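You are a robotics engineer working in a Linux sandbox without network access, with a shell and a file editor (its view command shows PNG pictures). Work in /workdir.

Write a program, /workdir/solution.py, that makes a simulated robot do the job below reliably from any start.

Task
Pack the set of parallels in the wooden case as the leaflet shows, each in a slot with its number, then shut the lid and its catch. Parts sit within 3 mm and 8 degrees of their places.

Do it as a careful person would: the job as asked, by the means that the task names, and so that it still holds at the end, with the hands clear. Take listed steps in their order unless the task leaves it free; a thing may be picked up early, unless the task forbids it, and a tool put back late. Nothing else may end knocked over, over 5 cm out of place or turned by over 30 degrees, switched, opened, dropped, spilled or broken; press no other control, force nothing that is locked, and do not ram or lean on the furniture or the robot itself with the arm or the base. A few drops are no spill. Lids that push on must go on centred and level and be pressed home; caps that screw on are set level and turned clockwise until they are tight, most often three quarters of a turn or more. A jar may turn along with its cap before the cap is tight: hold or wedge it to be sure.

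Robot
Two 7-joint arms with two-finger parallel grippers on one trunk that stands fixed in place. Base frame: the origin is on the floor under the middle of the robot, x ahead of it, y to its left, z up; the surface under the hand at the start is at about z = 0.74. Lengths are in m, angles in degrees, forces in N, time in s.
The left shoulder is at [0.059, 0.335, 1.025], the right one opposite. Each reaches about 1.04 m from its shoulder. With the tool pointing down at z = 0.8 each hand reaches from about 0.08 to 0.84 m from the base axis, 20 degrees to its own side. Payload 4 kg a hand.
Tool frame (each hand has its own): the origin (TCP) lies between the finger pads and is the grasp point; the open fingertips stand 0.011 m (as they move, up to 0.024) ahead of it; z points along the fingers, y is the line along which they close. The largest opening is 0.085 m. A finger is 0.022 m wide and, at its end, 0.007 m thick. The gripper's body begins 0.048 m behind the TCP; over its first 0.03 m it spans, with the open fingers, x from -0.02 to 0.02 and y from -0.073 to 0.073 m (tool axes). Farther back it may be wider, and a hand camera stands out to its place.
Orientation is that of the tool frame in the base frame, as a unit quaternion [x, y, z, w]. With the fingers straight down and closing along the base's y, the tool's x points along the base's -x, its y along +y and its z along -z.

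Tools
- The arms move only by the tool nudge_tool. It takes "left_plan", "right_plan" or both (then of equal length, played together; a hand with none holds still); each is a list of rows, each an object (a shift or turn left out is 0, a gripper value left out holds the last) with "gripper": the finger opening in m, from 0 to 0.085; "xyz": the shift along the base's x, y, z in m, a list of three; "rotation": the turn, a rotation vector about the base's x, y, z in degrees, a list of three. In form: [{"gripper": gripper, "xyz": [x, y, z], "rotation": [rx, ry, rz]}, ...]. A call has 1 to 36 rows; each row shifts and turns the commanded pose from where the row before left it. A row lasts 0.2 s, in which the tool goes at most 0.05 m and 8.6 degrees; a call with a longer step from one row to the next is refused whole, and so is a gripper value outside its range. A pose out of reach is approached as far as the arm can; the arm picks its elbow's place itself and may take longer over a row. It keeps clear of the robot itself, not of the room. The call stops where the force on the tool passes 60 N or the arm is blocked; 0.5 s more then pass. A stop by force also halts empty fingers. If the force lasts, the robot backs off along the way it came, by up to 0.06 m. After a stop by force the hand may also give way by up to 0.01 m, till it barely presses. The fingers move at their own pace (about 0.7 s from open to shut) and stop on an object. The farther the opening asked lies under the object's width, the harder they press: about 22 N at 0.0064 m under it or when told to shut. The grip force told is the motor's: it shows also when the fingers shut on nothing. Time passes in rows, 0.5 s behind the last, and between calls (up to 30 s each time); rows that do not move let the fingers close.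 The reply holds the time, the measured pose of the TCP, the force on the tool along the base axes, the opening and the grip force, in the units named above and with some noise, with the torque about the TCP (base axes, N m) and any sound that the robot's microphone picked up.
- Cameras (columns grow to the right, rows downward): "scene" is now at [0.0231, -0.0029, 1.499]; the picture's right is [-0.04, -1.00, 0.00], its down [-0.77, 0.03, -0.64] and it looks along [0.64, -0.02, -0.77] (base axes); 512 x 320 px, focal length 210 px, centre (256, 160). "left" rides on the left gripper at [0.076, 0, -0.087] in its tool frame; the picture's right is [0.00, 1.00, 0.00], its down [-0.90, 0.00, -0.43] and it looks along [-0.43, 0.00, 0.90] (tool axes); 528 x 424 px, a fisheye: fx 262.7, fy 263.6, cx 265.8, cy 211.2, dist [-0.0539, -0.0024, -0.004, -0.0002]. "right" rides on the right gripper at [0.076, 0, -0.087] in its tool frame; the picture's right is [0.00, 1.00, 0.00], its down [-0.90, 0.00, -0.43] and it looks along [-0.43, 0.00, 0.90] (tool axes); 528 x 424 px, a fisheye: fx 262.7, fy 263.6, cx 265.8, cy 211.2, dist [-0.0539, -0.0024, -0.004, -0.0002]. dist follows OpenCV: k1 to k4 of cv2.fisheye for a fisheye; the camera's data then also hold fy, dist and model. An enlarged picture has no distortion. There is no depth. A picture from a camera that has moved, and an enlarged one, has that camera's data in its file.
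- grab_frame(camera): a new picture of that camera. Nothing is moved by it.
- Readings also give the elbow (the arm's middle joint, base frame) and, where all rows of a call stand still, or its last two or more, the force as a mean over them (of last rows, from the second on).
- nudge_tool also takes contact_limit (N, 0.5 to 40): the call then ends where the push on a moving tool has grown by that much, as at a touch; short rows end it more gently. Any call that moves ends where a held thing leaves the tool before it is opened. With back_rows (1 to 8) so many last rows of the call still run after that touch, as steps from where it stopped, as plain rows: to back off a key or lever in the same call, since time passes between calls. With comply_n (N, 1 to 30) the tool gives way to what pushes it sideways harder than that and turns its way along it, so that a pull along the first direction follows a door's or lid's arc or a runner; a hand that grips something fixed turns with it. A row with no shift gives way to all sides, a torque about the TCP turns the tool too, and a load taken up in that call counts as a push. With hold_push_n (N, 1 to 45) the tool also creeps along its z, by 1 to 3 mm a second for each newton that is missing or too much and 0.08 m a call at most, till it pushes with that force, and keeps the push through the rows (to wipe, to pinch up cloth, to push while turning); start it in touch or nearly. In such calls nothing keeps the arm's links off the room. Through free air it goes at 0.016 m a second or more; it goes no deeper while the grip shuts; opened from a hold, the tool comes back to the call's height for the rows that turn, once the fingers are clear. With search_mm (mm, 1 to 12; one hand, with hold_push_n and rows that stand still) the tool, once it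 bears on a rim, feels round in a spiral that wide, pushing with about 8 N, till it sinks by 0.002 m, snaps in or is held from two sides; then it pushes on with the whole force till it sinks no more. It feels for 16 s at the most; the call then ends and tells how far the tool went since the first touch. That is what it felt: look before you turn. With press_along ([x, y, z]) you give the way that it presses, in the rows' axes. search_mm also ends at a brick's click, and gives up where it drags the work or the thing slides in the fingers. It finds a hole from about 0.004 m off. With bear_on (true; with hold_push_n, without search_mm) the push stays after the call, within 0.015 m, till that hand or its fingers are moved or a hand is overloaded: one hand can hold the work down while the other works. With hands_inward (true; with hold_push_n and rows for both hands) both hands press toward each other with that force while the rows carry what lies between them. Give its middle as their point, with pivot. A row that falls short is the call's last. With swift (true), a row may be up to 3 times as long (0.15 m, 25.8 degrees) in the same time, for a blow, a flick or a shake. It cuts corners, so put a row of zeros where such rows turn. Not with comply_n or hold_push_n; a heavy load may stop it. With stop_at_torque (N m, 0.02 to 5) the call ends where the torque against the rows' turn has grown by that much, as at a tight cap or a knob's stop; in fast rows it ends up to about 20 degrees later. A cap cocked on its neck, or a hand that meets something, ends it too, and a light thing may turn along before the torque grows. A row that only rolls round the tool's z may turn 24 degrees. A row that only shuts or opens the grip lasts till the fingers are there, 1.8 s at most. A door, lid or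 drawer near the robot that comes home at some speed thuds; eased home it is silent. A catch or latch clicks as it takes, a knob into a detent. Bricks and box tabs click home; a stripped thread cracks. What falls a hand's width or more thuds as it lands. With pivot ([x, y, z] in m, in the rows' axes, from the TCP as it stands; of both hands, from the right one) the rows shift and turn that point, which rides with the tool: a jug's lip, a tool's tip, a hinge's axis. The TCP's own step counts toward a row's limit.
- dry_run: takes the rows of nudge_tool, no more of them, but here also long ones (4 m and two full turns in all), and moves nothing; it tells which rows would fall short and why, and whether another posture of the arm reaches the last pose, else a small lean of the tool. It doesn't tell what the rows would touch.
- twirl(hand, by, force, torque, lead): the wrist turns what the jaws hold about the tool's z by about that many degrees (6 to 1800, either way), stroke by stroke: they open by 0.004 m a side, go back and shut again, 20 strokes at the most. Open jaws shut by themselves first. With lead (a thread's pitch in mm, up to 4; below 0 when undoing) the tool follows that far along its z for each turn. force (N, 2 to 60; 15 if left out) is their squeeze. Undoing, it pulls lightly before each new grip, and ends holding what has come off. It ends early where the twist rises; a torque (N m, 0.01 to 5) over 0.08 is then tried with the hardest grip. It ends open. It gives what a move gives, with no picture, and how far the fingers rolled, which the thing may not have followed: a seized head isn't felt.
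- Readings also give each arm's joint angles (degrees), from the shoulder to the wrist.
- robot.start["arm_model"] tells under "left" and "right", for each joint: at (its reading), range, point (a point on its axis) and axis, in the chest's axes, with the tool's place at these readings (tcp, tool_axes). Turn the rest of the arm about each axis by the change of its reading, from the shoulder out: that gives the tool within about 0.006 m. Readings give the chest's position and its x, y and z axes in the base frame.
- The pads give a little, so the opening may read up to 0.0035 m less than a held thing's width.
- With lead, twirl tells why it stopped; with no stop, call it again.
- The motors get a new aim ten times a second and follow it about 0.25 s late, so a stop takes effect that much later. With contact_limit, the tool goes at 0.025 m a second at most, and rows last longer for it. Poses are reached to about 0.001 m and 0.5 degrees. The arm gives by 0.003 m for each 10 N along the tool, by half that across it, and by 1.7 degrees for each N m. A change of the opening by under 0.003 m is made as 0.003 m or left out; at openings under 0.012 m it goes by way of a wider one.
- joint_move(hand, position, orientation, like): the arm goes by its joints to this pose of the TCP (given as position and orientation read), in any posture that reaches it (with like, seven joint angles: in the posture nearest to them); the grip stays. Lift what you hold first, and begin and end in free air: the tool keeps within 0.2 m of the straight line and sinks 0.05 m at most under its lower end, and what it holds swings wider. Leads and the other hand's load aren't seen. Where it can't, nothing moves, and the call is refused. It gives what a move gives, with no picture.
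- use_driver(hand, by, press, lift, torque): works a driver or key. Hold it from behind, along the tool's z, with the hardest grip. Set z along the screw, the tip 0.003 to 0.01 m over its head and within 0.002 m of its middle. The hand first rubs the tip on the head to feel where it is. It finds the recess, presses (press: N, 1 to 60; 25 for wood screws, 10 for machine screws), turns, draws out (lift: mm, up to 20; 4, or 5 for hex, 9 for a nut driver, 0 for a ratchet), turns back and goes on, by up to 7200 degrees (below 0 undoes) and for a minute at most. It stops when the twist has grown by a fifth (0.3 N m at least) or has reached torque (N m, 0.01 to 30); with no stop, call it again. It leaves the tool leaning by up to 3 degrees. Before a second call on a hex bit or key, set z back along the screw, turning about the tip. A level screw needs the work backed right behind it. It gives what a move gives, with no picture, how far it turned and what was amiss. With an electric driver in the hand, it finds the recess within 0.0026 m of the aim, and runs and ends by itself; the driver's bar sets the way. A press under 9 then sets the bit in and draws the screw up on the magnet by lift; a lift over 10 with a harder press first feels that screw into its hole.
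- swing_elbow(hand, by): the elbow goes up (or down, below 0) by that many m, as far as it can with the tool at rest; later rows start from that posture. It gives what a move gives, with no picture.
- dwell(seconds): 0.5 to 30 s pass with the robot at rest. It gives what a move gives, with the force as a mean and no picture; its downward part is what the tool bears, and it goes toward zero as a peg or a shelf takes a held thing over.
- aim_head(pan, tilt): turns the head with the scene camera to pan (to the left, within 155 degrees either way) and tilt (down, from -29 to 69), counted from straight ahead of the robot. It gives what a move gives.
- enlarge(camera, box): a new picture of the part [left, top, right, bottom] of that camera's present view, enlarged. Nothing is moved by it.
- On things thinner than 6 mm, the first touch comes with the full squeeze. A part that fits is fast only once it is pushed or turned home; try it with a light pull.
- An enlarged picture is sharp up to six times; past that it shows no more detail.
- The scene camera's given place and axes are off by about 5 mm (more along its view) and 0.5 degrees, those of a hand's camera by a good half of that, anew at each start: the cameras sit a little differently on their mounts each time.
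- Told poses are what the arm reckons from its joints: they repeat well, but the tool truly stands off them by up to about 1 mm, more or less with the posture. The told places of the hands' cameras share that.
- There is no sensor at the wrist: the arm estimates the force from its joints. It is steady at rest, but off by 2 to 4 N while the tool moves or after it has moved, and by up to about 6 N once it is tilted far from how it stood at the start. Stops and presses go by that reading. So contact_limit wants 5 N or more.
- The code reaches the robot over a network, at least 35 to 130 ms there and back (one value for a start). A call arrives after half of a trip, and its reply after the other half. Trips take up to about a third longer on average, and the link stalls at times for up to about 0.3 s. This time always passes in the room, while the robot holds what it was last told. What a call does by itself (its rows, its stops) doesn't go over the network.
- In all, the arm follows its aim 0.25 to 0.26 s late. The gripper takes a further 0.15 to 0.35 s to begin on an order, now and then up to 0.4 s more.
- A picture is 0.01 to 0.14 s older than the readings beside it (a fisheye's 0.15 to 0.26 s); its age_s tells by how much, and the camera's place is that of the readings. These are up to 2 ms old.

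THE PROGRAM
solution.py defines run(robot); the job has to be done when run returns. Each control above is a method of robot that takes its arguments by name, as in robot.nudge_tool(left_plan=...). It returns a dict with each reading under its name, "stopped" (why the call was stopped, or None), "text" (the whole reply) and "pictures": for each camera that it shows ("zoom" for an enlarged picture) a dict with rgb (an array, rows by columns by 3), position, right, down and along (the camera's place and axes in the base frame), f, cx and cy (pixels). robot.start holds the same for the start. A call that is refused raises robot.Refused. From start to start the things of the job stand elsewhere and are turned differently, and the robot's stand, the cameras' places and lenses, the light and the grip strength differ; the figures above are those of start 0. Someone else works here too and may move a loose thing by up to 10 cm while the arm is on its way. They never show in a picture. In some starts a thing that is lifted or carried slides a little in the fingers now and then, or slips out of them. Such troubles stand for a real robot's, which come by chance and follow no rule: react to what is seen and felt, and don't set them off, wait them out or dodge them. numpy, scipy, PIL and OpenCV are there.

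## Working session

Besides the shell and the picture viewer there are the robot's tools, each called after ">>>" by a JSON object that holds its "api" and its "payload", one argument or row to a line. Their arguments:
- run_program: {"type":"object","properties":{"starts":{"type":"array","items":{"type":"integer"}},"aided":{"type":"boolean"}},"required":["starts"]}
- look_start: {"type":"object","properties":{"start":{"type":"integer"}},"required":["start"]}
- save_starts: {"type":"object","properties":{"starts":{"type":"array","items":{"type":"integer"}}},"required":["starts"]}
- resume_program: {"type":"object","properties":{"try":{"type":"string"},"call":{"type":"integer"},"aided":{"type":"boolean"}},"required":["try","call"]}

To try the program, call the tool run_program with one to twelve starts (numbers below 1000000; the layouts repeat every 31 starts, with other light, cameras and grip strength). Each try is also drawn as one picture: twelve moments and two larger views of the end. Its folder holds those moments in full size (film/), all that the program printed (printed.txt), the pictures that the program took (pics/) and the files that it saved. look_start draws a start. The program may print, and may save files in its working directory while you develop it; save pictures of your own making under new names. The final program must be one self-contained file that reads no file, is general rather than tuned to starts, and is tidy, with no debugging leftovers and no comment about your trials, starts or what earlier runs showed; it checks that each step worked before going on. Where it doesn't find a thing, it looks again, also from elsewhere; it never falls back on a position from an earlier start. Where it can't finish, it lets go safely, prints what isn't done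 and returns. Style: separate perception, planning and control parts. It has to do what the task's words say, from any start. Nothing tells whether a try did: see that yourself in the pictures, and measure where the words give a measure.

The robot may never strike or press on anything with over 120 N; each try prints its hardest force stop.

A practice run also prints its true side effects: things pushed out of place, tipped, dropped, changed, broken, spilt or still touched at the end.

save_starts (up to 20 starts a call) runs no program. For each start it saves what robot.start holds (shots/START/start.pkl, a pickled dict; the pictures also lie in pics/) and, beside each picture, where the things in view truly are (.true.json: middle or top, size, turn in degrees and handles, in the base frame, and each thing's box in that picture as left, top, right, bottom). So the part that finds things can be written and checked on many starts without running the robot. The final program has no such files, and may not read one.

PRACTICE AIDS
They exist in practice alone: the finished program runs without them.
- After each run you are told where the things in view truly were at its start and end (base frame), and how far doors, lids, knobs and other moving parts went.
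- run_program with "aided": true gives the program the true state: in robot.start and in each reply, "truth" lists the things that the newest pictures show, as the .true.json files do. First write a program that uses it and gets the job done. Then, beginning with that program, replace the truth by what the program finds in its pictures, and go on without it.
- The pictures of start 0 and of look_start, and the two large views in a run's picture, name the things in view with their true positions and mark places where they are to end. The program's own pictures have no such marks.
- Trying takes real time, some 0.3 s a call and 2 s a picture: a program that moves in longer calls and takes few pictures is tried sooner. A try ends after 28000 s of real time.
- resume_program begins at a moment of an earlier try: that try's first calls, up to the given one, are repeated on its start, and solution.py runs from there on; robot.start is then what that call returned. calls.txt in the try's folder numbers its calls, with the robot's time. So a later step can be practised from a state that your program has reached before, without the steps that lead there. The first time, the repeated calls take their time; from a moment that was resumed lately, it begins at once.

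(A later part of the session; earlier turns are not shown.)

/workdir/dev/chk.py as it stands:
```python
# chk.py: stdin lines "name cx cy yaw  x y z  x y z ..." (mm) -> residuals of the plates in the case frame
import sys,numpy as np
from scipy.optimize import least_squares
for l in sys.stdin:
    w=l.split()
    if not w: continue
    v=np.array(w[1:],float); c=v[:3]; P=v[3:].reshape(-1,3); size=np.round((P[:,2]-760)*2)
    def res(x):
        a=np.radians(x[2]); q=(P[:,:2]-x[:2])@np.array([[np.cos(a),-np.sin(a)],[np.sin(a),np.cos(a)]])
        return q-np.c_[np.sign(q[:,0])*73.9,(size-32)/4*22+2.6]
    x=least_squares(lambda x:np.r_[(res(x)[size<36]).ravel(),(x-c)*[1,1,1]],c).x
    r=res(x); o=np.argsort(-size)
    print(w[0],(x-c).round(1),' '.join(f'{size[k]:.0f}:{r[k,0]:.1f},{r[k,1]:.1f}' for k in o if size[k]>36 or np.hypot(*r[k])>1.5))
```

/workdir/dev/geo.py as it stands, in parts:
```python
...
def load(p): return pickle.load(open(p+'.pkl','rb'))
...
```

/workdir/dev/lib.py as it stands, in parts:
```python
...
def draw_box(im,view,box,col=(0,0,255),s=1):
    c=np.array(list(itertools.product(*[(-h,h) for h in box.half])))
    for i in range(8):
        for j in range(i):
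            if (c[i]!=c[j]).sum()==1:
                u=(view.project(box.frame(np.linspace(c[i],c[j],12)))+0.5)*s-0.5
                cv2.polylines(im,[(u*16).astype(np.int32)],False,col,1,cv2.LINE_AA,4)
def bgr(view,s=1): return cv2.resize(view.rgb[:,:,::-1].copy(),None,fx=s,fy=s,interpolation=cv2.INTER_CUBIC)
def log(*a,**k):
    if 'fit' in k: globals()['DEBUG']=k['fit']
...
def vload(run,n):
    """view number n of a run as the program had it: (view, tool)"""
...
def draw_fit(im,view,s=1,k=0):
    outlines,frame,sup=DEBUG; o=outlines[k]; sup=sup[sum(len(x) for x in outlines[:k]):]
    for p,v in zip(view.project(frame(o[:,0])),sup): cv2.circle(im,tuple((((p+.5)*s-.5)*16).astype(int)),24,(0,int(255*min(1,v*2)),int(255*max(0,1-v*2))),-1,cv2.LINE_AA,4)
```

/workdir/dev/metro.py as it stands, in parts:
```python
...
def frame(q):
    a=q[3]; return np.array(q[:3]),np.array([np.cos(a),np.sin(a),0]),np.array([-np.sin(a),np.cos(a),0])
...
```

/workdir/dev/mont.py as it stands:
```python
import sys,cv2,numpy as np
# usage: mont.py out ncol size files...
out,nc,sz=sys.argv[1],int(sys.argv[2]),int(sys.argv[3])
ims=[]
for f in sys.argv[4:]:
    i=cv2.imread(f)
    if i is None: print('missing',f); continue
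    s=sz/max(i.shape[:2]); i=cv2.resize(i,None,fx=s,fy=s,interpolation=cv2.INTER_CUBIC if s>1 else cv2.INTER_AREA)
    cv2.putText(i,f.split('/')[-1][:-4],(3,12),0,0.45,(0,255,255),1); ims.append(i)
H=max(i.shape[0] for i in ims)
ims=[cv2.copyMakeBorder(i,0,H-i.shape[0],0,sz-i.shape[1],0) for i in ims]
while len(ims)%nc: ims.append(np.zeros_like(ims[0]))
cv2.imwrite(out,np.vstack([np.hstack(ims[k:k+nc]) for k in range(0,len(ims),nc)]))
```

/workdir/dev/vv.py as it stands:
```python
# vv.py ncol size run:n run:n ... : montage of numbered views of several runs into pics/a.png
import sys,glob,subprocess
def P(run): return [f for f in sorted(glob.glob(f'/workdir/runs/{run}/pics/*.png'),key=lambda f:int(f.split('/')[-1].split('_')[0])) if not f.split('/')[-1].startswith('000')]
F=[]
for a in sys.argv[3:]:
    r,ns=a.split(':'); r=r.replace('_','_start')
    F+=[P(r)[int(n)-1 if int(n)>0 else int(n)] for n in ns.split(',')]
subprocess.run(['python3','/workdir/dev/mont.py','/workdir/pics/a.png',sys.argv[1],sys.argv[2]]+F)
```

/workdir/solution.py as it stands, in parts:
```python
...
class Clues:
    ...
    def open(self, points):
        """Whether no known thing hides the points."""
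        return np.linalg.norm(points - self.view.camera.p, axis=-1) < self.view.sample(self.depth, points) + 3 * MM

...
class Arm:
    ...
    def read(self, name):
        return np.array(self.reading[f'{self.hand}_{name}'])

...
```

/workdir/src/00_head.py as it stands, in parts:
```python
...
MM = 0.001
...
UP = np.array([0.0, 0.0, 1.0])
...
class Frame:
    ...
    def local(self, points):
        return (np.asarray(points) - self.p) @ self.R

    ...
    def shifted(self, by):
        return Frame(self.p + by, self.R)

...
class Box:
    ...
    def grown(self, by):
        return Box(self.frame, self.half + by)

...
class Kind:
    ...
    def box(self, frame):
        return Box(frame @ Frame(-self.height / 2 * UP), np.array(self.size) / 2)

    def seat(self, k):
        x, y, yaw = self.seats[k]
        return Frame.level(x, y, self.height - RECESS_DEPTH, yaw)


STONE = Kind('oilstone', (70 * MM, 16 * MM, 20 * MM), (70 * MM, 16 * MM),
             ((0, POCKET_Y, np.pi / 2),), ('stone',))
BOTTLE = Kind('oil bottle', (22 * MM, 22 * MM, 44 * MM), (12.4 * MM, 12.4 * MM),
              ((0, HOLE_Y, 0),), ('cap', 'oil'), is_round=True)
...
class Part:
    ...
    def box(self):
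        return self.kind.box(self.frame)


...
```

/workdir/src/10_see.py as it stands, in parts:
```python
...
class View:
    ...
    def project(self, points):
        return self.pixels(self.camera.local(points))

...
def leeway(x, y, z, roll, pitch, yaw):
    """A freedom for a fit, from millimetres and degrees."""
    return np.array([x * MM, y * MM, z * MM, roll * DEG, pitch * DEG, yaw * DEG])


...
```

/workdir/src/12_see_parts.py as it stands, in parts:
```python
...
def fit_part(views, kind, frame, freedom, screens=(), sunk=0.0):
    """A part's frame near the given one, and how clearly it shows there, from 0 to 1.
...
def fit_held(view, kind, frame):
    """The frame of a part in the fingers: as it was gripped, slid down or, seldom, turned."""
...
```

View /workdir/pics/a.png

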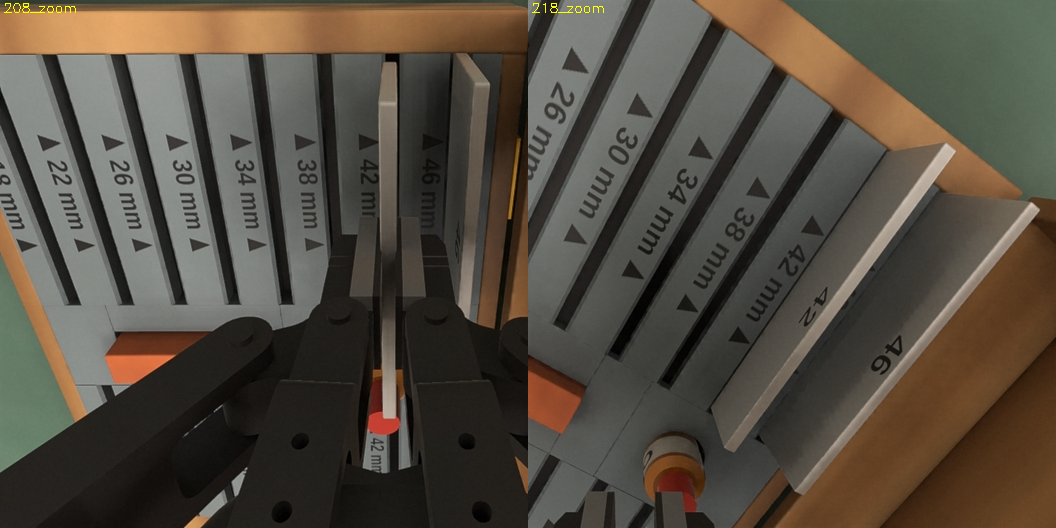

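```bash
cd /workdir && awk '$2>352 && $2<367' runs/022_start63/calls.txt | cut -c1-100; cat > /tmp/x1.py <<'E'
import numpy as np
def run(robot):
    def tilts(tag):
        r=robot.grab_frame(camera='left'); t=r['truth']; t=t if isinstance(t,list) else t['things']
        print(tag,[(round(sorted(x['size'])[1]*1000),np.round(x['centre'],4).tolist(),x['tilt']) for x in t if x['centre'][2]>0.78 and 'parallel' in str(x)])
    def go(rows):
        r=robot.nudge_tool(left_plan=rows); print(r['left_grip_width'],r['left_position'],r['left_wrist_force'])
    tilts('seat')
    go([{'xyz':[0,0,0.00075]}]*2); tilts('up1.5')
    go([{'gripper':OPEN},{}]); tilts('open')
    go([{'xyz':[0,0,0.025/3]}]*3); tilts('up25')
OPEN=0.010
E
cp /tmp/x1.py solution.py
```

```text
177 353.7 s nudge_tool
178 354.9 s nudge_tool
179 357.6 s nudge_tool
180 359.4 s nudge_tool
181 360.4 s nudge_tool
182 362.4 s nudge_tool
183 363.6 s nudge_tool
184 365.6 s nudge_tool
185 365.8 s enlarge
```

>>> {"api": "resume_program", "payload": {
  "try": "022_start63",
  "call": 180,
  "aided": true
}}

```text
start 63: the program ran to its end; ended at 364 s after 7 calls; force stops 0; side effects: none; picture: runs/023_start63/film.png
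truly, at the start (base frame, m): wooden case middle [0.679, -0.017, 0.754], turned 82.0 degrees; steel parallel middle [0.536, 0.245, 0.76], turned -90.0 degrees; steel parallel middle [0.568, 0.245, 0.756], turned -90.0 degrees; steel parallel middle [0.6, 0.245, 0.766], turned -90.0 degrees; steel parallel middle [0.632, 0.245, 0.758], turned -90.0 degrees; steel parallel middle [0.664, 0.245, 0.764], turned -90.0 degrees; steel parallel middle [0.696, 0.245, 0.77], turned -90.0 degrees; steel parallel middle [0.728, 0.245, 0.762], turned -90.0 degrees; steel parallel middle [0.76, 0.245, 0.768], turned -90.0 degrees; steel parallel middle [0.536, -0.295, 0.758], turned -90.0 degrees; steel parallel middle [0.568, -0.295, 0.762], turned -90.0 degrees; steel parallel middle [0.6, -0.295, 0.756], turned -90.0 degrees; steel parallel middle [0.632, -0.295, 0.768], turned -90.0 degrees; steel parallel middle [0.664, -0.295, 0.76], turned -90.0 degrees; steel parallel middle [0.696, -0.295, 0.766], turned -90.0 degrees; steel parallel middle [0.728, -0.295, 0.77], turned -90.0 degrees
truly, at the end (base frame, m): wooden case middle [0.614, -0.018, 0.754], turned 79.0 degrees; steel parallel middle [0.536, 0.245, 0.76], turned -90.0 degrees; steel parallel middle [0.519, -0.075, 0.783], turned -101.0 degrees; steel parallel middle [0.728, 0.245, 0.762], turned -90.0 degrees; steel parallel middle [0.543, -0.08, 0.781], turned -101.0 degrees; steel parallel middle [0.536, -0.295, 0.758], turned -90.0 degrees; steel parallel middle [0.568, -0.295, 0.762], turned -90.0 degrees; steel parallel middle [0.6, -0.295, 0.756], turned -90.0 degrees; steel parallel middle [0.632, -0.295, 0.768], turned -90.0 degrees; steel parallel middle [0.664, -0.295, 0.76], turned -90.0 degrees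; steel parallel middle [0.696, -0.295, 0.766], turned -90.0 degrees; steel parallel middle [0.76, -0.295, 0.764], turned -90.0 degrees; oil phial middle [0.561, -0.007, 0.782], turned 113.0 degrees; deburring stone middle [0.638, -0.022, 0.77], turned 80.0 degrees; case lid middle [0.463, 0.012, 0.859], turned to 100.0 degrees (shut 0.0, open 100.0); light module middle [0.563, -0.55, 0.761], turned -90.0 degrees
truly, parts that move: case lid turns from 0 (shut) to 100 (open) degrees: 100 at the start, 100 to 100 on the way, 100 at the end
seat [(46, [0.522, -0.076, 0.783], 0), (42, [0.543, -0.08, 0.781], 0), (46, [0.551, 0.071, 0.783], 0)]
0.004 [0.5432, -0.0809, 0.8059] [-3.4, 2.6, 6.6]
up1.5 [(46, [0.522, -0.076, 0.783], 0), (42, [0.543, -0.08, 0.781], 0), (46, [0.551, 0.071, 0.783], 0)]
0.01 [0.5431, -0.0809, 0.806] [-0.5, -0.7, -1.9]
open [(46, [0.519, -0.075, 0.783], 6), (42, [0.543, -0.08, 0.781], 0), (46, [0.551, 0.071, 0.783], 0)]
0.01 [0.5433, -0.0808, 0.8242] [0.4, 0.7, -1.8]
up25 [(46, [0.519, -0.075, 0.783], 6), (42, [0.543, -0.08, 0.781], 0), (46, [0.551, 0.071, 0.783], 0)]
```

```bash
cd /workdir && sed 's/^OPEN=.*/OPEN=0.0078/' /tmp/x1.py > solution.py
```

```text
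(no output)
```

>>> {"api": "resume_program", "payload": {
  "try": "022_start63",
  "call": 180,
  "aided": true
}}

```text
start 63: the program ran to its end; ended at 364 s after 7 calls; force stops 0; side effects: none; picture: runs/024_start63/film.png
truly, at the start (base frame, m): wooden case middle [0.679, -0.017, 0.754], turned 82.0 degrees; steel parallel middle [0.536, 0.245, 0.76], turned -90.0 degrees; steel parallel middle [0.568, 0.245, 0.756], turned -90.0 degrees; steel parallel middle [0.6, 0.245, 0.766], turned -90.0 degrees; steel parallel middle [0.632, 0.245, 0.758], turned -90.0 degrees; steel parallel middle [0.664, 0.245, 0.764], turned -90.0 degrees; steel parallel middle [0.696, 0.245, 0.77], turned -90.0 degrees; steel parallel middle [0.728, 0.245, 0.762], turned -90.0 degrees; steel parallel middle [0.76, 0.245, 0.768], turned -90.0 degrees; steel parallel middle [0.536, -0.295, 0.758], turned -90.0 degrees; steel parallel middle [0.568, -0.295, 0.762], turned -90.0 degrees; steel parallel middle [0.6, -0.295, 0.756], turned -90.0 degrees; steel parallel middle [0.632, -0.295, 0.768], turned -90.0 degrees; steel parallel middle [0.664, -0.295, 0.76], turned -90.0 degrees; steel parallel middle [0.696, -0.295, 0.766], turned -90.0 degrees; steel parallel middle [0.728, -0.295, 0.77], turned -90.0 degrees
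truly, at the end (base frame, m): wooden case middle [0.614, -0.018, 0.754], turned 79.0 degrees; steel parallel middle [0.536, 0.245, 0.76], turned -90.0 degrees; steel parallel middle [0.519, -0.075, 0.783], turned -101.0 degrees; steel parallel middle [0.728, 0.245, 0.762], turned -90.0 degrees; steel parallel middle [0.543, -0.08, 0.781], turned -101.0 degrees; steel parallel middle [0.536, -0.295, 0.758], turned -90.0 degrees; steel parallel middle [0.568, -0.295, 0.762], turned -90.0 degrees; steel parallel middle [0.6, -0.295, 0.756], turned -90.0 degrees; steel parallel middle [0.632, -0.295, 0.768], turned -90.0 degrees; steel parallel middle [0.664, -0.295, 0.76], turned -90.0 degrees; steel parallel middle [0.696, -0.295, 0.766], turned -90.0 degrees; steel parallel middle [0.76, -0.295, 0.764], turned -90.0 degrees; oil phial middle [0.561, -0.007, 0.782], turned 113.0 degrees; deburring stone middle [0.638, -0.022, 0.77], turned 80.0 degrees; case lid middle [0.463, 0.012, 0.859], turned to 100.0 degrees (shut 0.0, open 100.0); light module middle [0.563, -0.55, 0.761], turned -90.0 degrees
truly, parts that move: case lid turns from 0 (shut) to 100 (open) degrees: 100 at the start, 100 to 100 on the way, 100 at the end
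seat [(46, [0.522, -0.076, 0.783], 0), (42, [0.543, -0.08, 0.781], 0)]
0.004 [0.5432, -0.0809, 0.8059] [-3.4, 2.6, 6.7]
up1.5 [(46, [0.522, -0.076, 0.783], 0), (42, [0.543, -0.08, 0.781], 0)]
0.0079 [0.5431, -0.0809, 0.806] [-0.5, -0.7, -1.9]
open [(46, [0.519, -0.075, 0.783], 6), (42, [0.543, -0.08, 0.781], 0)]
0.0079 [0.5436, -0.081, 0.8249] [0.0, 0.2, -0.7]
up25 [(46, [0.519, -0.075, 0.783], 6), (42, [0.543, -0.08, 0.781], 0)]
```

```bash
cd /workdir && python3 - <<'E'
s=open('/tmp/x1.py').read()
s=s.replace("go([{'xyz':[0,0,0.00075]}]*2)","go([{'xyz':[0.98*0.0012,-0.19*0.0012,0.00075],'rotation':[0.19*1.5,0.98*1.5,0]}]*2)")
open('solution.py','w').write(s)
E
```

```text
(no output)
```

>>> {"api": "resume_program", "payload": {
  "try": "022_start63",
  "call": 180,
  "aided": true
}}

```text
start 63: the program ran to its end; ended at 364 s after 7 calls; force stops 0; side effects: none; picture: runs/025_start63/film.png
truly, at the start (base frame, m): wooden case middle [0.679, -0.017, 0.754], turned 82.0 degrees; steel parallel middle [0.536, 0.245, 0.76], turned -90.0 degrees; steel parallel middle [0.568, 0.245, 0.756], turned -90.0 degrees; steel parallel middle [0.6, 0.245, 0.766], turned -90.0 degrees; steel parallel middle [0.632, 0.245, 0.758], turned -90.0 degrees; steel parallel middle [0.664, 0.245, 0.764], turned -90.0 degrees; steel parallel middle [0.696, 0.245, 0.77], turned -90.0 degrees; steel parallel middle [0.728, 0.245, 0.762], turned -90.0 degrees; steel parallel middle [0.76, 0.245, 0.768], turned -90.0 degrees; steel parallel middle [0.536, -0.295, 0.758], turned -90.0 degrees; steel parallel middle [0.568, -0.295, 0.762], turned -90.0 degrees; steel parallel middle [0.6, -0.295, 0.756], turned -90.0 degrees; steel parallel middle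 [0.632, -0.295, 0.768], turned -90.0 degrees; steel parallel middle [0.664, -0.295, 0.76], turned -90.0 degrees; steel parallel middle [0.696, -0.295, 0.766], turned -90.0 degrees; steel parallel middle [0.728, -0.295, 0.77], turned -90.0 degrees
truly, at the end (base frame, m): wooden case middle [0.614, -0.018, 0.754], turned 79.0 degrees; steel parallel middle [0.536, 0.245, 0.76], turned -90.0 degrees; steel parallel middle [0.522, -0.076, 0.783], turned -101.0 degrees; steel parallel middle [0.728, 0.245, 0.762], turned -90.0 degrees; steel parallel middle [0.543, -0.08, 0.781], turned -101.0 degrees; steel parallel middle [0.536, -0.295, 0.758], turned -90.0 degrees; steel parallel middle [0.568, -0.295, 0.762], turned -90.0 degrees; steel parallel middle [0.6, -0.295, 0.756], turned -90.0 degrees; steel parallel middle [0.632, -0.295, 0.768], turned -90.0 degrees; steel parallel middle [0.664, -0.295, 0.76], turned -90.0 degrees; steel parallel middle [0.696, -0.295, 0.766], turned -90.0 degrees; steel parallel middle [0.76, -0.295, 0.764], turned -90.0 degrees; oil phial middle [0.561, -0.007, 0.782], turned 113.0 degrees; deburring stone middle [0.638, -0.022, 0.77], turned 80.0 degrees; case lid middle [0.463, 0.012, 0.859], turned to 100.0 degrees (shut 0.0, open 100.0); light module middle [0.563, -0.55, 0.761], turned -90.0 degrees
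truly, parts that move: case lid turns from 0 (shut) to 100 (open) degrees: 100 at the start, 100 to 100 on the way, 100 at the end
seat [(46, [0.522, -0.076, 0.783], 0), (42, [0.543, -0.08, 0.781], 0)]
0.004 [0.5455, -0.0812, 0.8058] [-3.8, 3.0, 6.3]
up1.5 [(46, [0.522, -0.076, 0.783], 0), (42, [0.544, -0.08, 0.781], 3)]
0.01 [0.5455, -0.081, 0.8059] [-0.4, 0.2, -2.1]
open [(46, [0.522, -0.076, 0.783], 0), (42, [0.543, -0.08, 0.781], 0)]
0.01 [0.5459, -0.0813, 0.8252] [0.3, 0.8, -1.4]
up25 [(46, [0.522, -0.076, 0.783], 0), (42, [0.543, -0.08, 0.781], 0)]
```

```bash
cd /workdir && python3 - <<'E'
exec(open('dev/ed.py').read())
import inspect
print(open('dev/ed.py').read())
E
awk '$1>110 && $1<215' runs/022_start63/log.txt | cut -c1-210
```

```text
def sub(p,old,new,n=1):
    p='/workdir/src/'+p; s=open(p).read(); assert s.count(old)>=1,(p,old); open(p,'w').write(s.replace(old,new,n))
def cut(p,start,end,new):
    p='/workdir/src/'+p; s=open(p).read(); a=s.index(start); b=s.index(end,a) if end else len(s); open(p,'w').write(s[:a]+new+s[b:])

 112.8 v018   pinch 0.0127 [ 0.6  2.  -1.1]
 120.4 v019   case [-0.2, 0.3, 0.0, 0.0, 0.0, -0.1]
 120.4 v019   held [(0.48, [-0.2, 0.1, 0.0, 0.0, 1.2, -0.0]), (0.44, [-0.8, 0.1, -0.8, 0.0, 1.0, -0.0]), (0.33, [-0.8, 0.1, -0.9, 0.0, 1.0, -0.0])]
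 123.4 v020   case [-0.2, 0.0, -0.0, 0.0, 0.0, 0.0]
 123.4 v020   held [(0.55, [0.0, 0.1, 0.0, 0.0, -3.6, 0.0]), (0.46, [-1.6, -0.0, -1.9, 0.0, 0.2, 0.0]), (0.4, [-0.5, 0.1, -0.6, 0.0, -4.6, 0.0])]
 125.2 v020   stage True [-0.6, 0.2, -0.2, -0.1, 0.0, -0.2] [ 0.1 -0.2 -0.8]
 126.4 v020   stage True [0.5, 0.5, -0.3, -0.1, 0.0, -0.2] [ 0.4  0.4 -0.3]
 128.7 v020   stage True [0.1, -0.3, 2.9, -0.0, 0.0, 0.3] [-0.6 -0.3  3.3]
 130.5 v020   seat [5.2, 0.4, 4.7, -0.0, -1.1, 0.3] [ 3.4 -1.2 13.2]
 133.2 v021   case [0.4, 0.3, -0.0, 0.0, 0.0, -0.0]
 133.2 v021   held [(0.31, [0.6, 0.0, 0.0, 0.0, -0.0, -0.0]), (0.26, [0.1, 0.1, -0.8, 0.0, 0.4, -0.0]), (0.26, [-0.6, -0.0, -1.8, -0.0, 7.7, -0.0])]
 135.0 v021   stage True [-0.6, 0.3, 0.9, -0.1, 0.1, -0.1] [ 0.6 -1.  -1.3]
 136.2 v021   stage True [0.7, -0.1, -0.4, -0.1, 0.1, -0.1] [-0.3 -0.9 -0.8]
 138.4 v021   stage True [0.4, -0.6, 2.5, 0.4, 0.0, 0.3] [-2.9  0.   2.6]
 140.3 v021   seat [5.3, -0.8, 4.6, 0.2, -0.9, 0.3] [ 0.6 -0.5 13.6]
 142.9 v022   case [-0.1, -0.1, -0.0, 0.0, 0.0, -0.0]
 142.9 v022   held [(0.31, [0.5, 0.1, -0.1, -0.0, -0.1, 0.0]), (0.27, [-0.3, 0.1, -1.3, -0.0, -0.1, 0.0]), (0.29, [6.0, -0.2, -4.8, -0.0, 0.0, 0.0])]
 144.8 v022   stage True [-0.4, 0.3, 0.2, -0.2, 0.4, -0.1] [-1.  -0.4 -1.5]
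 146.0 v022   stage True [0.1, -0.3, -0.4, 0.3, -0.2, 0.4] [-1.1 -0.1 -1.2]
 148.2 v022   stage True [-0.1, -0.3, 2.2, -0.3, -0.0, -0.1] [-0.7  0.9  1.7]
 150.1 v022   seat [2.4, -0.2, 5.7, -0.2, -0.2, -0.1] [-1.1  1.4  0.8]
 151.1 v022 TROUBLE the oil bottle does not go into its place
 162.2 v023 TAKE oil bottle left [-1.1, -0.2, 0.0, 0.0, 0.0, -0.0] 0.22 cost 0.05 grip [0.0, 0.0, 12.0]
 162.2 v023 TROUBLE the oil bottle is not where it was
 172.1 v027 FOUND oil bottle near [0.58 0.36] 4 moved []
 179.1 v028 TAKE oil bottle left [0.2, 0.1, 0.0, 0.0, 0.0, -0.0] 0.44 cost 0.06 grip [0.0, 0.0, 12.0]
 182.7 v028   pinch 0.0127 [-2.1 -0.3 -0.6]
 190.3 v029   case [0.1, -0.1, -0.0, 0.0, 0.0, 0.0]
 190.3 v029   held [(0.51, [-0.1, 0.1, -0.0, -0.0, 0.8, -0.0]), (0.45, [-0.6, 0.0, -0.8, -0.0, 0.5, 0.0]), (0.34, [-1.1, 0.1, -1.5, -0.0, 0.3, 0.0])]
 193.3 v030   case [-0.0, 0.0, 0.1, 0.0, 0.0, -0.0]
 193.3 v030   held [(0.56, [-0.1, 0.1, -0.0, 0.0, 0.6, 0.0]), (0.49, [-0.6, 0.1, -0.8, 0.0, 0.3, 0.0]), (0.41, [-0.6, 0.1, -1.0, -0.0, -5.9, -0.0])]
 195.4 v030   stage True [-0.2, 0.1, -0.5, -0.1, -0.2, -0.0] [ 0.3  0.9 -1. ]
 196.6 v030   stage True [0.8, -0.1, 0.5, -0.0, 0.3, 0.5] [-0.7 -0.1 -0.8]
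 198.8 v030   stage True [-0.5, 0.0, 0.9, -0.1, -0.3, -0.1] [-0.4 -0.2 -0.8]
 200.6 v030   seat [0.5, 0.2, -0.0, 0.0, -0.5, -0.1] [-2.8  1.8 10.7]
 206.5 v031   case [0.0, -0.1, -0.0, 0.0, 0.0, -0.0]
 206.5 v031   seated [0.45 0.35] [0.0, -0.2, -0.0, -0.0, 0.0, -0.0]
 214.5 v032 TAKE oilstone right [0.6, -0.2, -0.9, 0.0, -0.0, 0.0] 0.56 cost 0.83 grip [-4.2, 0.0, 15.0]
```

```bash
cd /workdir && export OMP_NUM_THREADS=1; cat > /tmp/t42.py <<'E'
exec(open('/workdir/dev/lib.py').read())
ims=[]
for n in (19,20,21,22):
    v,tool=vload('022_start63',n); f=fit_held(v,BOTTLE,tool@v.load.frame)
    fit_part([v],BOTTLE,f,leeway(0.01,0.01,0.01,0,0,0),[box.grown(1.3 * MM) for box in v.fingers[::3]])
    c=v.project(f([0,0,-0.02])).astype(int); im=bgr(v,2); draw_fit(im,v,2); x,y=np.clip(c*2-250,0,1056-500)
    ims.append(cv2.resize(im[y:y+500,x:x+500],(400,400)))
v,tool=vload('022_start63',23); ims.append(cv2.resize(bgr(v),(400,400)))
v,tool=vload('022_start63',28); ims.append(cv2.resize(bgr(v),(400,400)))
cv2.imwrite('/workdir/pics/a.png',np.vstack([np.hstack(ims[:3]),np.hstack(ims[3:])]))
E
python3 /tmp/t42.py
```

```text
(no output)
```

View /workdir/pics/a.png

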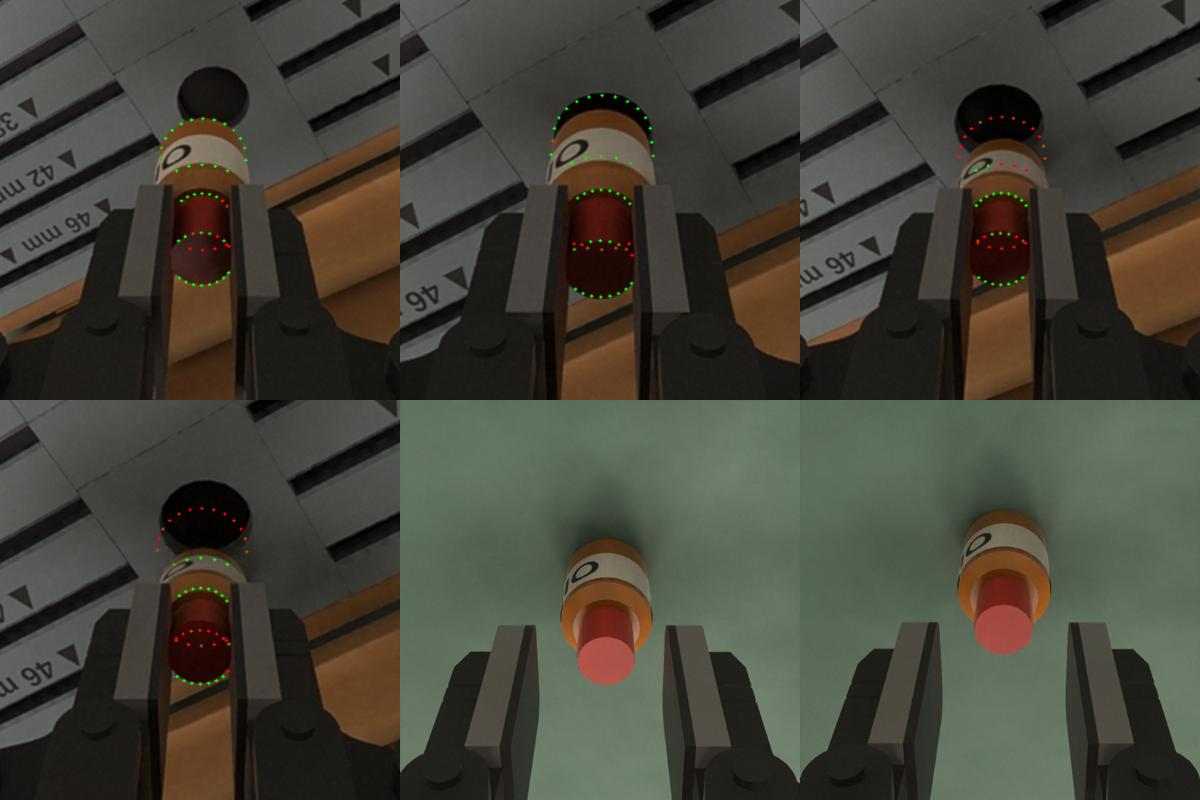

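```bash
cd /workdir && export OMP_NUM_THREADS=1; cat > /tmp/t43.py <<'E'
exec(open('/workdir/dev/lib.py').read())
for run in sorted(glob.glob('/workdir/runs/02[12]_*')):
    run=run.split('/')[-1]
    for l in open(f'/workdir/runs/{run}/log.txt'):
        w=l.split()
        if len(w)>2 and w[2]=='held':
            n=int(w[1][1:]); ld=pickle.load(open(f'/workdir/runs/{run}/v{n:03d}.pkl','rb'))[-1]
            if ld and ld[0]==BOTTLE.name:
                v,tool=vload(run,n); f0=tool@v.load.frame; pads=[box.grown(1.3 * MM) for box in v.fingers[::3]]; out=[]
                for pitch in (0.15,0.5,1.2):
                    f,c=fit_part([v],BOTTLE,f0,leeway(0.8,0.4,0.3,0,pitch,0.2),pads)
                    out.append(f'{f0.local(f([0,0,-0.044]))[0]/MM:5.1f} {c:.2f}')
                print(run[2:3]+run[9:],n,' | '.join(out),end='   ##  ')
    print()
E
python3 /tmp/t43.py
```

```text
10 24  -0.4 0.49 |  -0.5 0.50 |  -0.9 0.52   ##  10 25  -0.4 0.50 |  -0.7 0.51 |  -0.9 0.52   ##  
116 33   0.6 0.49 |   0.8 0.50 |   1.1 0.51   ##  116 34   0.7 0.48 |   0.9 0.49 |   1.1 0.50   ##  
121 30   0.1 0.42 |   0.5 0.44 |   0.7 0.45   ##  121 31   0.2 0.43 |   0.4 0.45 |   0.8 0.46   ##  
127 33  -0.0 0.42 |  -0.1 0.43 |  -0.3 0.43   ##  127 34   0.1 0.45 |   0.1 0.45 |   0.0 0.45   ##  
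15 23  -0.1 0.47 |  -0.2 0.47 |  -0.2 0.47   ##  15 24  -0.1 0.49 |  -0.1 0.49 |  -0.1 0.49   ##  
17 36  -0.0 0.41 |  -0.1 0.41 |  -0.7 0.44   ##  17 37   0.0 0.40 |  -0.1 0.40 |  -0.3 0.41   ##  
263 19  -0.5 0.46 |  -0.7 0.47 |  -1.2 0.48   ##  263 20  -0.5 0.50 |  -0.7 0.51 |   2.8 0.55   ##  263 21   0.6 0.31 |   0.6 0.31 |   0.6 0.31   ##  263 22   0.5 0.31 |   0.5 0.31 |   0.5 0.31   ##  263 29  -0.3 0.49 |  -0.5 0.50 |  -0.8 0.51   ##  263 30  -0.2 0.55 |  -0.4 0.55 |  -0.6 0.56   ##  
264 19  -0.1 0.45 |  -0.5 0.47 |  -0.6 0.47   ##  264 20  -0.0 0.51 |  -0.3 0.52 |  -0.5 0.53   ##  
265 19  -0.1 0.45 |  -0.1 0.45 |  -0.3 0.46   ##  265 20  -0.1 0.46 |  -0.1 0.47 |  -0.5 0.47   ##  
266 23   0.4 0.52 |   0.3 0.52 |   0.3 0.53   ##  266 24   0.5 0.51 |   0.5 0.52 |   0.4 0.52   ##  
268 21   0.2 0.48 |   0.1 0.48 |   0.0 0.48   ##  268 22   0.2 0.54 |   0.1 0.55 |  -0.1 0.55   ##  
270 18  -0.2 0.47 |  -0.4 0.47 |  -0.6 0.48   ##  270 19  -0.2 0.50 |  -0.3 0.50 |  -0.5 0.50   ##  
271 19  -0.1 0.48 |  -0.2 0.48 |  -0.3 0.49   ##  271 20   0.2 0.45 |   0.2 0.45 |  -0.3 0.46   ##  
272 19  -0.8 0.50 |  -0.9 0.52 |  -1.1 0.52   ##  272 20  -0.7 0.54 |  -0.8 0.55 |  -1.2 0.56   ##  
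```

```bash
cd /workdir && awk '$1>150 && $1<310' runs/022_start65/log.txt | grep -v "guess\|stage" | cut -c1-170; python3 dev/vv.py 2 450 022_65:22,35
```

```text
 155.3 v021   case [0.3, 0.2, 0.2, 0.0, 0.0, -0.0]
 155.3 v021   seated [0.49 0.43] [0.6, 0.6, 0.0, -0.0, 0.0, 0.0]
 163.7 v022 TAKE oilstone right [-3.6, -0.1, -0.0, 0.0, -0.0, 0.2] 0.11 cost 0.86 grip [-0.0, -2.8, 7.3]
 163.7 v022 TROUBLE the oilstone is not where it was
 175.4 v026 FOUND oilstone near [ 0.5003 -0.3354] 4 moved []
 188.9 v030 FOUND oilstone near [ 0.5549 -0.3808] 4 moved []
 200.3 v031 TAKE oilstone right [-0.4, 0.2, -0.9, 0.0, 0.0, 0.1] 0.52 cost 0.92 grip [-0.0, -2.8, 7.3]
 204.4 v031   pinch 0.0698 [0.2 0.4 0.3]
 213.1 v032   case [-0.3, -0.8, -0.2, 0.0, 0.0, -0.1]
 213.1 v032   held [(0.44, [-0.3, 0.5, -0.9, -0.0, -0.0, -0.0]), (0.49, [-0.3, -0.6, -3.2, -0.0, -0.0, -0.0]), (0.38, [-0.5, -0.4, -2.7, 0.0, -0.4, 0.0])]
 216.0 v033   case [0.1, -0.0, -0.1, 0.0, 0.0, 0.0]
 216.0 v033   held [(0.48, [0.4, 0.9, -0.1, 0.0, 0.0, 0.0]), (0.52, [0.2, -1.2, -4.2, -0.0, -0.0, -0.0]), (0.39, [-0.6, -0.4, -2.7, -0.0, -0.9, -0.0])]
 223.4 v033   seat [1.3, 0.3, 4.3, 0.7, -0.0, -0.2] [-1.3  0.   1.7]
 228.9 v034   case [-0.4, 0.2, 0.1, 0.0, 0.0, 0.0]
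 228.9 v034   seated [0.31 0.21 0.25 0.24] [-0.4, 0.4, 0.0, 0.0, -0.0, 0.0]
 228.9 v034 DRAG [array([-0.025,  0.   ,  0.   ])] 0.9797212192035776
 233.7 v035 TAKE oilstone right [0.9, -0.3, -0.0, 0.0, 0.0, -0.1] 0.28 cost 0.98 grip [-0.0, -2.8, 7.3]
 233.7 v035 TROUBLE the oilstone is not where it was
 233.7 v035 SPOTS oilstone []
 241.9 v036 SPOTS oilstone [([0.692, -0.01], 1413)]
 257.6 v040 FOUND oilstone near [ 0.6922 -0.0095] 4 moved []
 272.7 v041 TAKE oilstone left [0.7, -0.9, -1.5, 0.0, -0.0, 0.0] 0.64 cost 1.95 grip [-0.0, -5.5, 8.4]
 277.0 v041   pinch 0.0698 [ 2.8  0.  -0.6]
 285.1 v042   case [0.3, 0.8, -0.0, 0.0, 0.0, 0.1]
 285.1 v042   held [(0.59, [-0.2, 1.2, -0.9, -0.0, -0.0, 0.0]), (0.57, [0.0, 0.5, -3.3, 0.0, -0.0, -0.0]), (0.46, [-0.0, 0.6, -3.0, -0.0, -0.3, 0.0])]
 288.0 v043   case [-0.1, -0.4, -0.0, 0.0, 0.0, 0.0]
 288.0 v043   held [(0.61, [0.4, 1.2, -0.9, -0.0, 0.0, 0.0]), (0.58, [0.1, 0.6, -3.1, -0.0, -0.0, 0.0]), (0.48, [0.3, 0.7, -2.7, -0.0, 0.2, 0.0])]
 295.4 v043   seat [1.2, 0.5, -2.0, 0.1, 0.3, -0.1] [-2.6  4.1  8.4]
 302.5 v044   case [0.0, 0.4, -0.0, 0.0, 0.0, -0.1]
 302.5 v044   seated [0.54 0.14 0.34 0.34] [-0.6, -0.7, -0.2, 0.0, -0.0, -0.0]
 302.5 v044 DRAG [array([-0.025,  0.   ,  0.   ])] 0.9797386522517249
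```

View /workdir/pics/a.png

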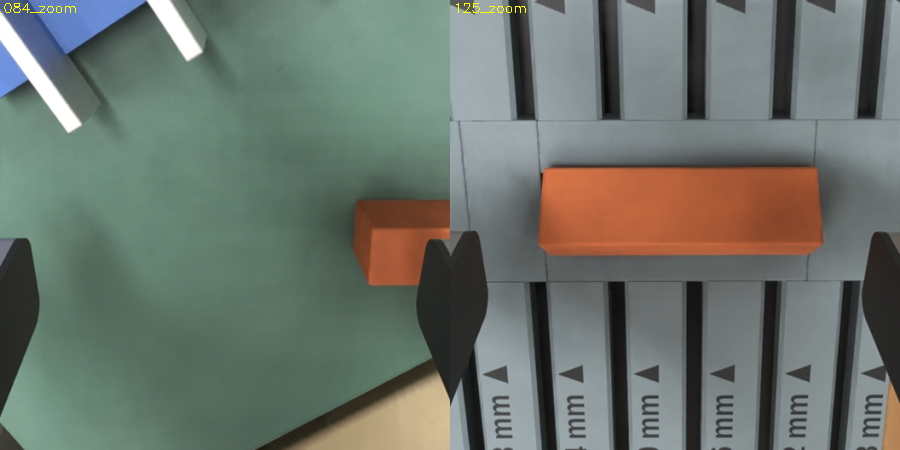

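```bash
cd /workdir && export OMP_NUM_THREADS=1; awk '$1>250 && $1<260' runs/022_start65/log.txt | cut -c1-170 | head -3; awk '$1>216 && $1<224' runs/022_start65/log.txt | cut -c1-170; cat > /tmp/t42.py <<'E'
exec(open('/workdir/dev/lib.py').read())
ims=[]
for n in (32,33,43):
    v,tool=vload('022_start65',n); f=fit_held(v,STONE,tool@v.load.frame)
    fit_part([v],STONE,f,leeway(0.01,0.01,0.01,0,0,0),[box.grown(1.3 * MM) for box in v.fingers[::3]])
    im=bgr(v,2); draw_fit(im,v,2)
    ims.append(cv2.resize(im,(450,450)))
for n in (34,38,44):
    v,tool=vload('022_start65',n); im=bgr(v,2); draw_box(im,v,STONE.box(v.bench.case@STONE.seat(0)),(0,255,0),2); c=v.project(v.bench.case(STONE.seat(0).p)).astype(int); x,y=np.clip(c*2-300,0,1056-600)
    ims.append(cv2.resize(im[y:y+600,x:x+600],(450,450)))
cv2.imwrite('/workdir/pics/a.png',np.vstack([np.hstack(ims[:3]),np.hstack(ims[3:])]))
E
python3 /tmp/t42.py; grep -h -B3 "seated" runs/02[12]*/log.txt | grep seated | awk '{gsub(/[\[\]]/," "); print $4}' | sort -n | head -20 | tr '\n' ' '
```

```text
 257.6 v040   guess oilstone 0.17 0.22 [ 0.695 -0.007  0.77 ] [-0.   -0.83  0.55] 0.86 True
 257.6 v040   guess oilstone 0.13 0.26 [ 0.695 -0.007  0.772] [ 0.    0.81 -0.58] 0.83 True
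 257.6 v040   guess oilstone 0.12 0.15 [ 0.696 -0.006  0.771] [0.   0.71 0.7 ] 0.86 True
 217.8 v033   stage True [-0.5, 0.1, 0.0, -0.2, 0.3, -0.3] [-0.2 -0.2  1.4]
 219.0 v033   stage True [-0.4, 0.2, 0.2, -0.2, -0.3, 0.3] [-0.2 -0.5  1.3]
 221.6 v033   stage True [0.1, -0.3, 0.3, 0.3, -0.1, -0.3] [0.  1.2 1.5]
 223.4 v033   seat [1.3, 0.3, 4.3, 0.7, -0.0, -0.2] [-1.3  0.   1.7]
0.07 0.23 0.31 0.37 0.38 0.45 0.46 0.47 0.47 0.48 0.49 0.49 0.49 0.5 0.51 0.52 0.52 0.52 0.52 0.53 
```

View /workdir/pics/a.png

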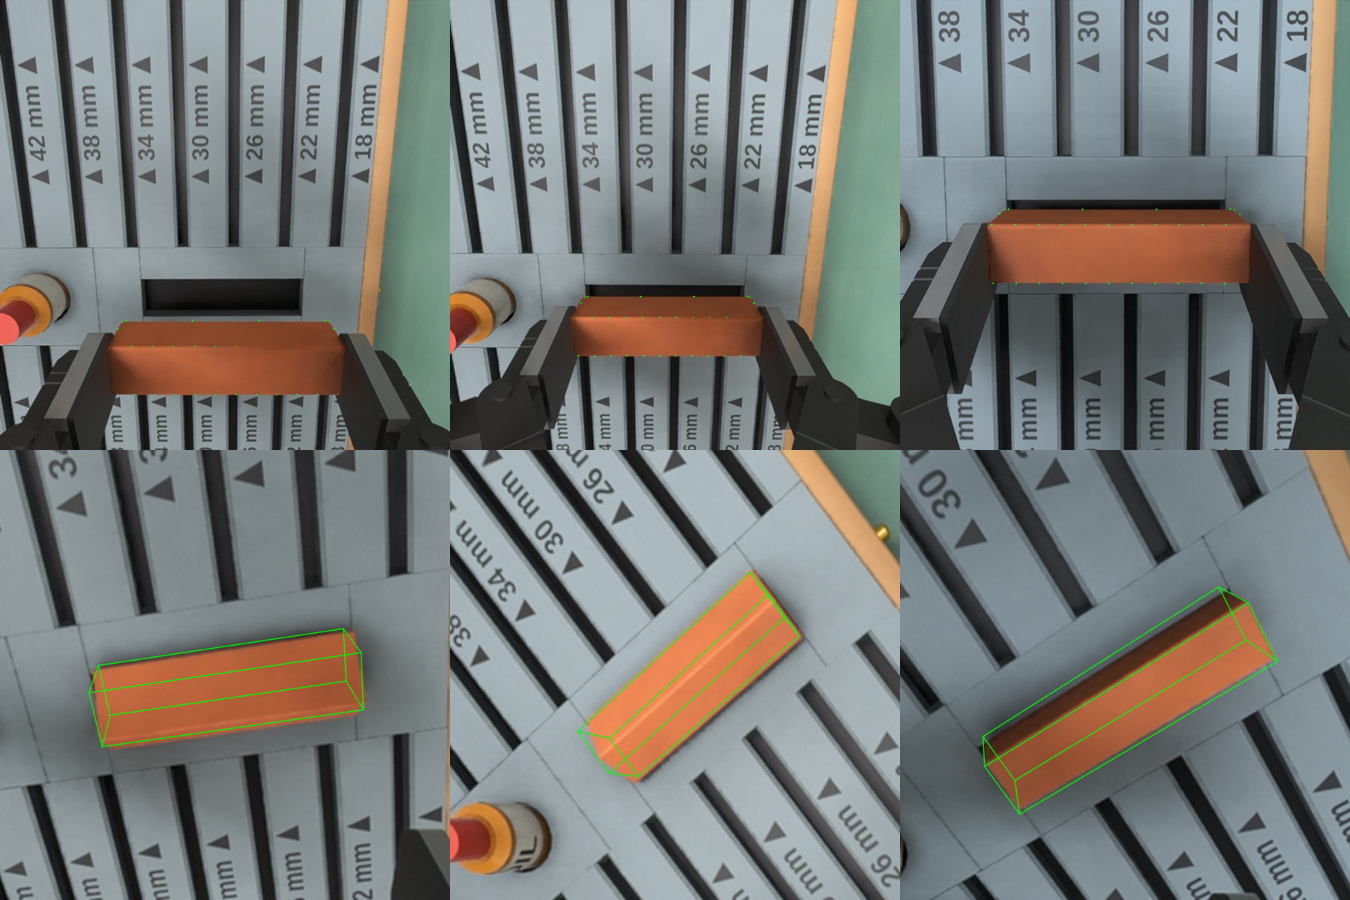

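```bash
cd /workdir && export OMP_NUM_THREADS=1; for f in runs/02[12]_*/log.txt; do awk -v r=${f:5:12} '/TAKE/{k=$4 $5} / seat /{s=$0} /seated/{x=$4; gsub(/\[/,"",x); if (x<0.5) print r,k,$2,$4,$5,$6,$7}' $f; done; cat > /tmp/t44.py <<'E'
exec(open('/workdir/dev/lib.py').read())
orig=block_outline
rows=[]
for run in sorted(glob.glob('/workdir/runs/02[12]_*')):
    run=run.split('/')[-1]
    for l in open(f'/workdir/runs/{run}/log.txt'):
        w=l.split()
        if len(w)>2 and w[2]=='held':
            n=int(w[1][1:]); ld=pickle.load(open(f'/workdir/runs/{run}/v{n:03d}.pkl','rb'))[-1]
            if ld and ld[0]==STONE.name:
                v,tool=vload(run,n); f0=tool@v.load.frame; pads=[box.grown(1.3 * MM) for box in v.fingers[::3]]; out=[]
                for inset in (0,0.3,0.6):
                    block_outline=lambda size,eye: orig(np.array(size)-2*inset*MM,eye)-np.array([inset*MM*UP,0*UP])
                    f,c=fit_part([v],STONE,f0,leeway(0.8,0.4,0.3,0,0.15,0.2),pads)
                    g,d=fit_part([v],STONE,f0.shifted(-5*MM*UP),leeway(0.8,0.4,1.4,0,0.15,0.2),pads)
                    out+=[*f0.local(f.p)[:2]/MM,c,f0.local(g.p)[2]/MM,d-c]
                rows.append(out+[abs(v.load.frame.R[1,0])>0.5])
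rows=np.array(rows); np.set_printoptions(precision=2)
for end in (0,1):
    r=rows[rows[:,-1]==end][:,:-1].reshape(-1,3,5); print('end',end,len(r)); print(np.c_[np.sqrt((r[...,:2]**2).mean(0)),np.median(r[...,2:],axis=0),r[...,4].max(0),np.percentile(r[...,4],80,axis=0)])
E
python3 /tmp/t44.py
```

```text
021_start27/ oilbottle v035 [0.47 0.34] [-0.7, -0.2,
021_start7/l oilbottle v038 [0.46 0.34] [0.7, -0.1,
021_start7/l 46mm v046 [0.37 0.52 0.69 0.39]
021_start7/l 46mm v047 [0.38 0.51 0.69 0.41]
021_start7/l 38mm v084 [0.23 0.33 0.26 0.23]
021_start7/l 34mm v096 [0.07 0.17 0.3 0.33]
022_start63/ oilbottle v031 [0.45 0.35] [0.0, -0.2,
022_start64/ oilbottle v021 [0.47 0.33] [-0.2, -0.3,
022_start64/ oilstoneright v027 [0.49 0.34 0.35 0.41]
022_start65/ oilbottle v021 [0.49 0.43] [0.6, 0.6,
022_start65/ oilstoneright v034 [0.31 0.21 0.25 0.24]
022_start66/ oilbottle v025 [0.48 0.35] [0.0, -0.1,
022_start70/ oilbottle v020 [0.49 0.37] [-0.3, -0.3,
end 0 18
[[ 0.43  0.19  0.53 -1.95  0.04  0.08  0.05]
 [ 0.41  0.19  0.57 -0.8   0.    0.03  0.01]
 [ 0.64  0.19  0.53 -0.8  -0.09 -0.01 -0.03]]
end 1 12
[[ 0.38  0.65  0.48 -3.25  0.06  0.1   0.08]
 [ 0.39  0.78  0.5  -1.31  0.01  0.05  0.03]
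 [ 0.37  0.72  0.42 -1.9  -0.01  0.03  0.02]]
```

```bash
cd /workdir && export OMP_NUM_THREADS=1; cat > /tmp/t44.py <<'E'
exec(open('/workdir/dev/lib.py').read())
orig=block_outline
rows=[]; stone=sys.argv[1]=='s'; insets=[float(x) for x in sys.argv[2:]]; k=0
for run in sorted(glob.glob('/workdir/runs/022_*' if not stone else '/workdir/runs/02[12]_*')):
    run=run.split('/')[-1]
    for l in open(f'/workdir/runs/{run}/log.txt'):
        w=l.split()
        if len(w)>2 and w[2]=='held':
            n=int(w[1][1:]); ld=pickle.load(open(f'/workdir/runs/{run}/v{n:03d}.pkl','rb'))[-1]; k+=1
            if ld and (ld[0]==STONE.name if stone else 'parallel' in ld[0] and k%5==0):
                v,tool=vload(run,n); f0=tool@v.load.frame; pads=[box.grown(1.3 * MM) for box in v.fingers[::3]]; out=[]; kind=v.load.kind
                for inset in insets:
                    block_outline=lambda size,eye: orig(np.array(size)-2*inset*MM,eye)-np.array([inset*MM*UP,0*UP])
                    f,c=fit_part([v],kind,f0,leeway(0.8,0.4,0.3,0,0.15,0.2),pads)
                    g,d=fit_part([v],kind,f0.shifted(-5*MM*UP),leeway(0.8,0.4,1.4,0,0.15,0.2),pads)
                    out+=[*f0.local(f.p)[:2]/MM,c,f0.local(f.p)[2]/MM,d-c]
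                rows.append(out+[abs(v.load.frame.R[1,0])>0.5])
rows=np.array(rows); np.set_printoptions(precision=2)
for end in (0,1):
    r=rows[rows[:,-1]==end][:,:-1].reshape(-1,len(insets),5)
    if len(r): print('end',end,len(r)); print(np.c_[insets,np.sqrt((r[...,:2]**2).mean(0)),np.median(r[...,2:],axis=0),r[...,4].max(0),np.percentile(r[...,4],80,axis=0)])
E
python3 /tmp/t44.py s 0.25 0.35 0.45 > /tmp/o1 & python3 /tmp/t44.py p 0 0.08 0.15 0.25; wait; cat /tmp/o1
```

```text
end 0 52
[[ 0.    0.44  0.18  0.65 -0.41  0.01  0.11  0.02]
 [ 0.08  0.39  0.18  0.66 -0.27  0.    0.05  0.01]
 [ 0.15  0.33  0.18  0.66 -0.28  0.    0.03  0.01]
 [ 0.25  0.33  0.19  0.64 -0.12 -0.01  0.04  0.  ]]
end 0 18
[[ 0.25  0.38  0.19  0.58 -0.11  0.    0.02  0.02]
 [ 0.35  0.45  0.19  0.57 -0.09 -0.01  0.02  0.01]
 [ 0.45  0.5   0.2   0.56  0.   -0.04  0.01 -0.  ]]
end 1 12
[[ 0.25  0.38  0.74  0.5  -0.22  0.02  0.06  0.04]
 [ 0.35  0.38  0.8   0.5  -0.14  0.01  0.05  0.02]
 [ 0.45  0.36  0.8   0.47 -0.06 -0.    0.04  0.02]]
```

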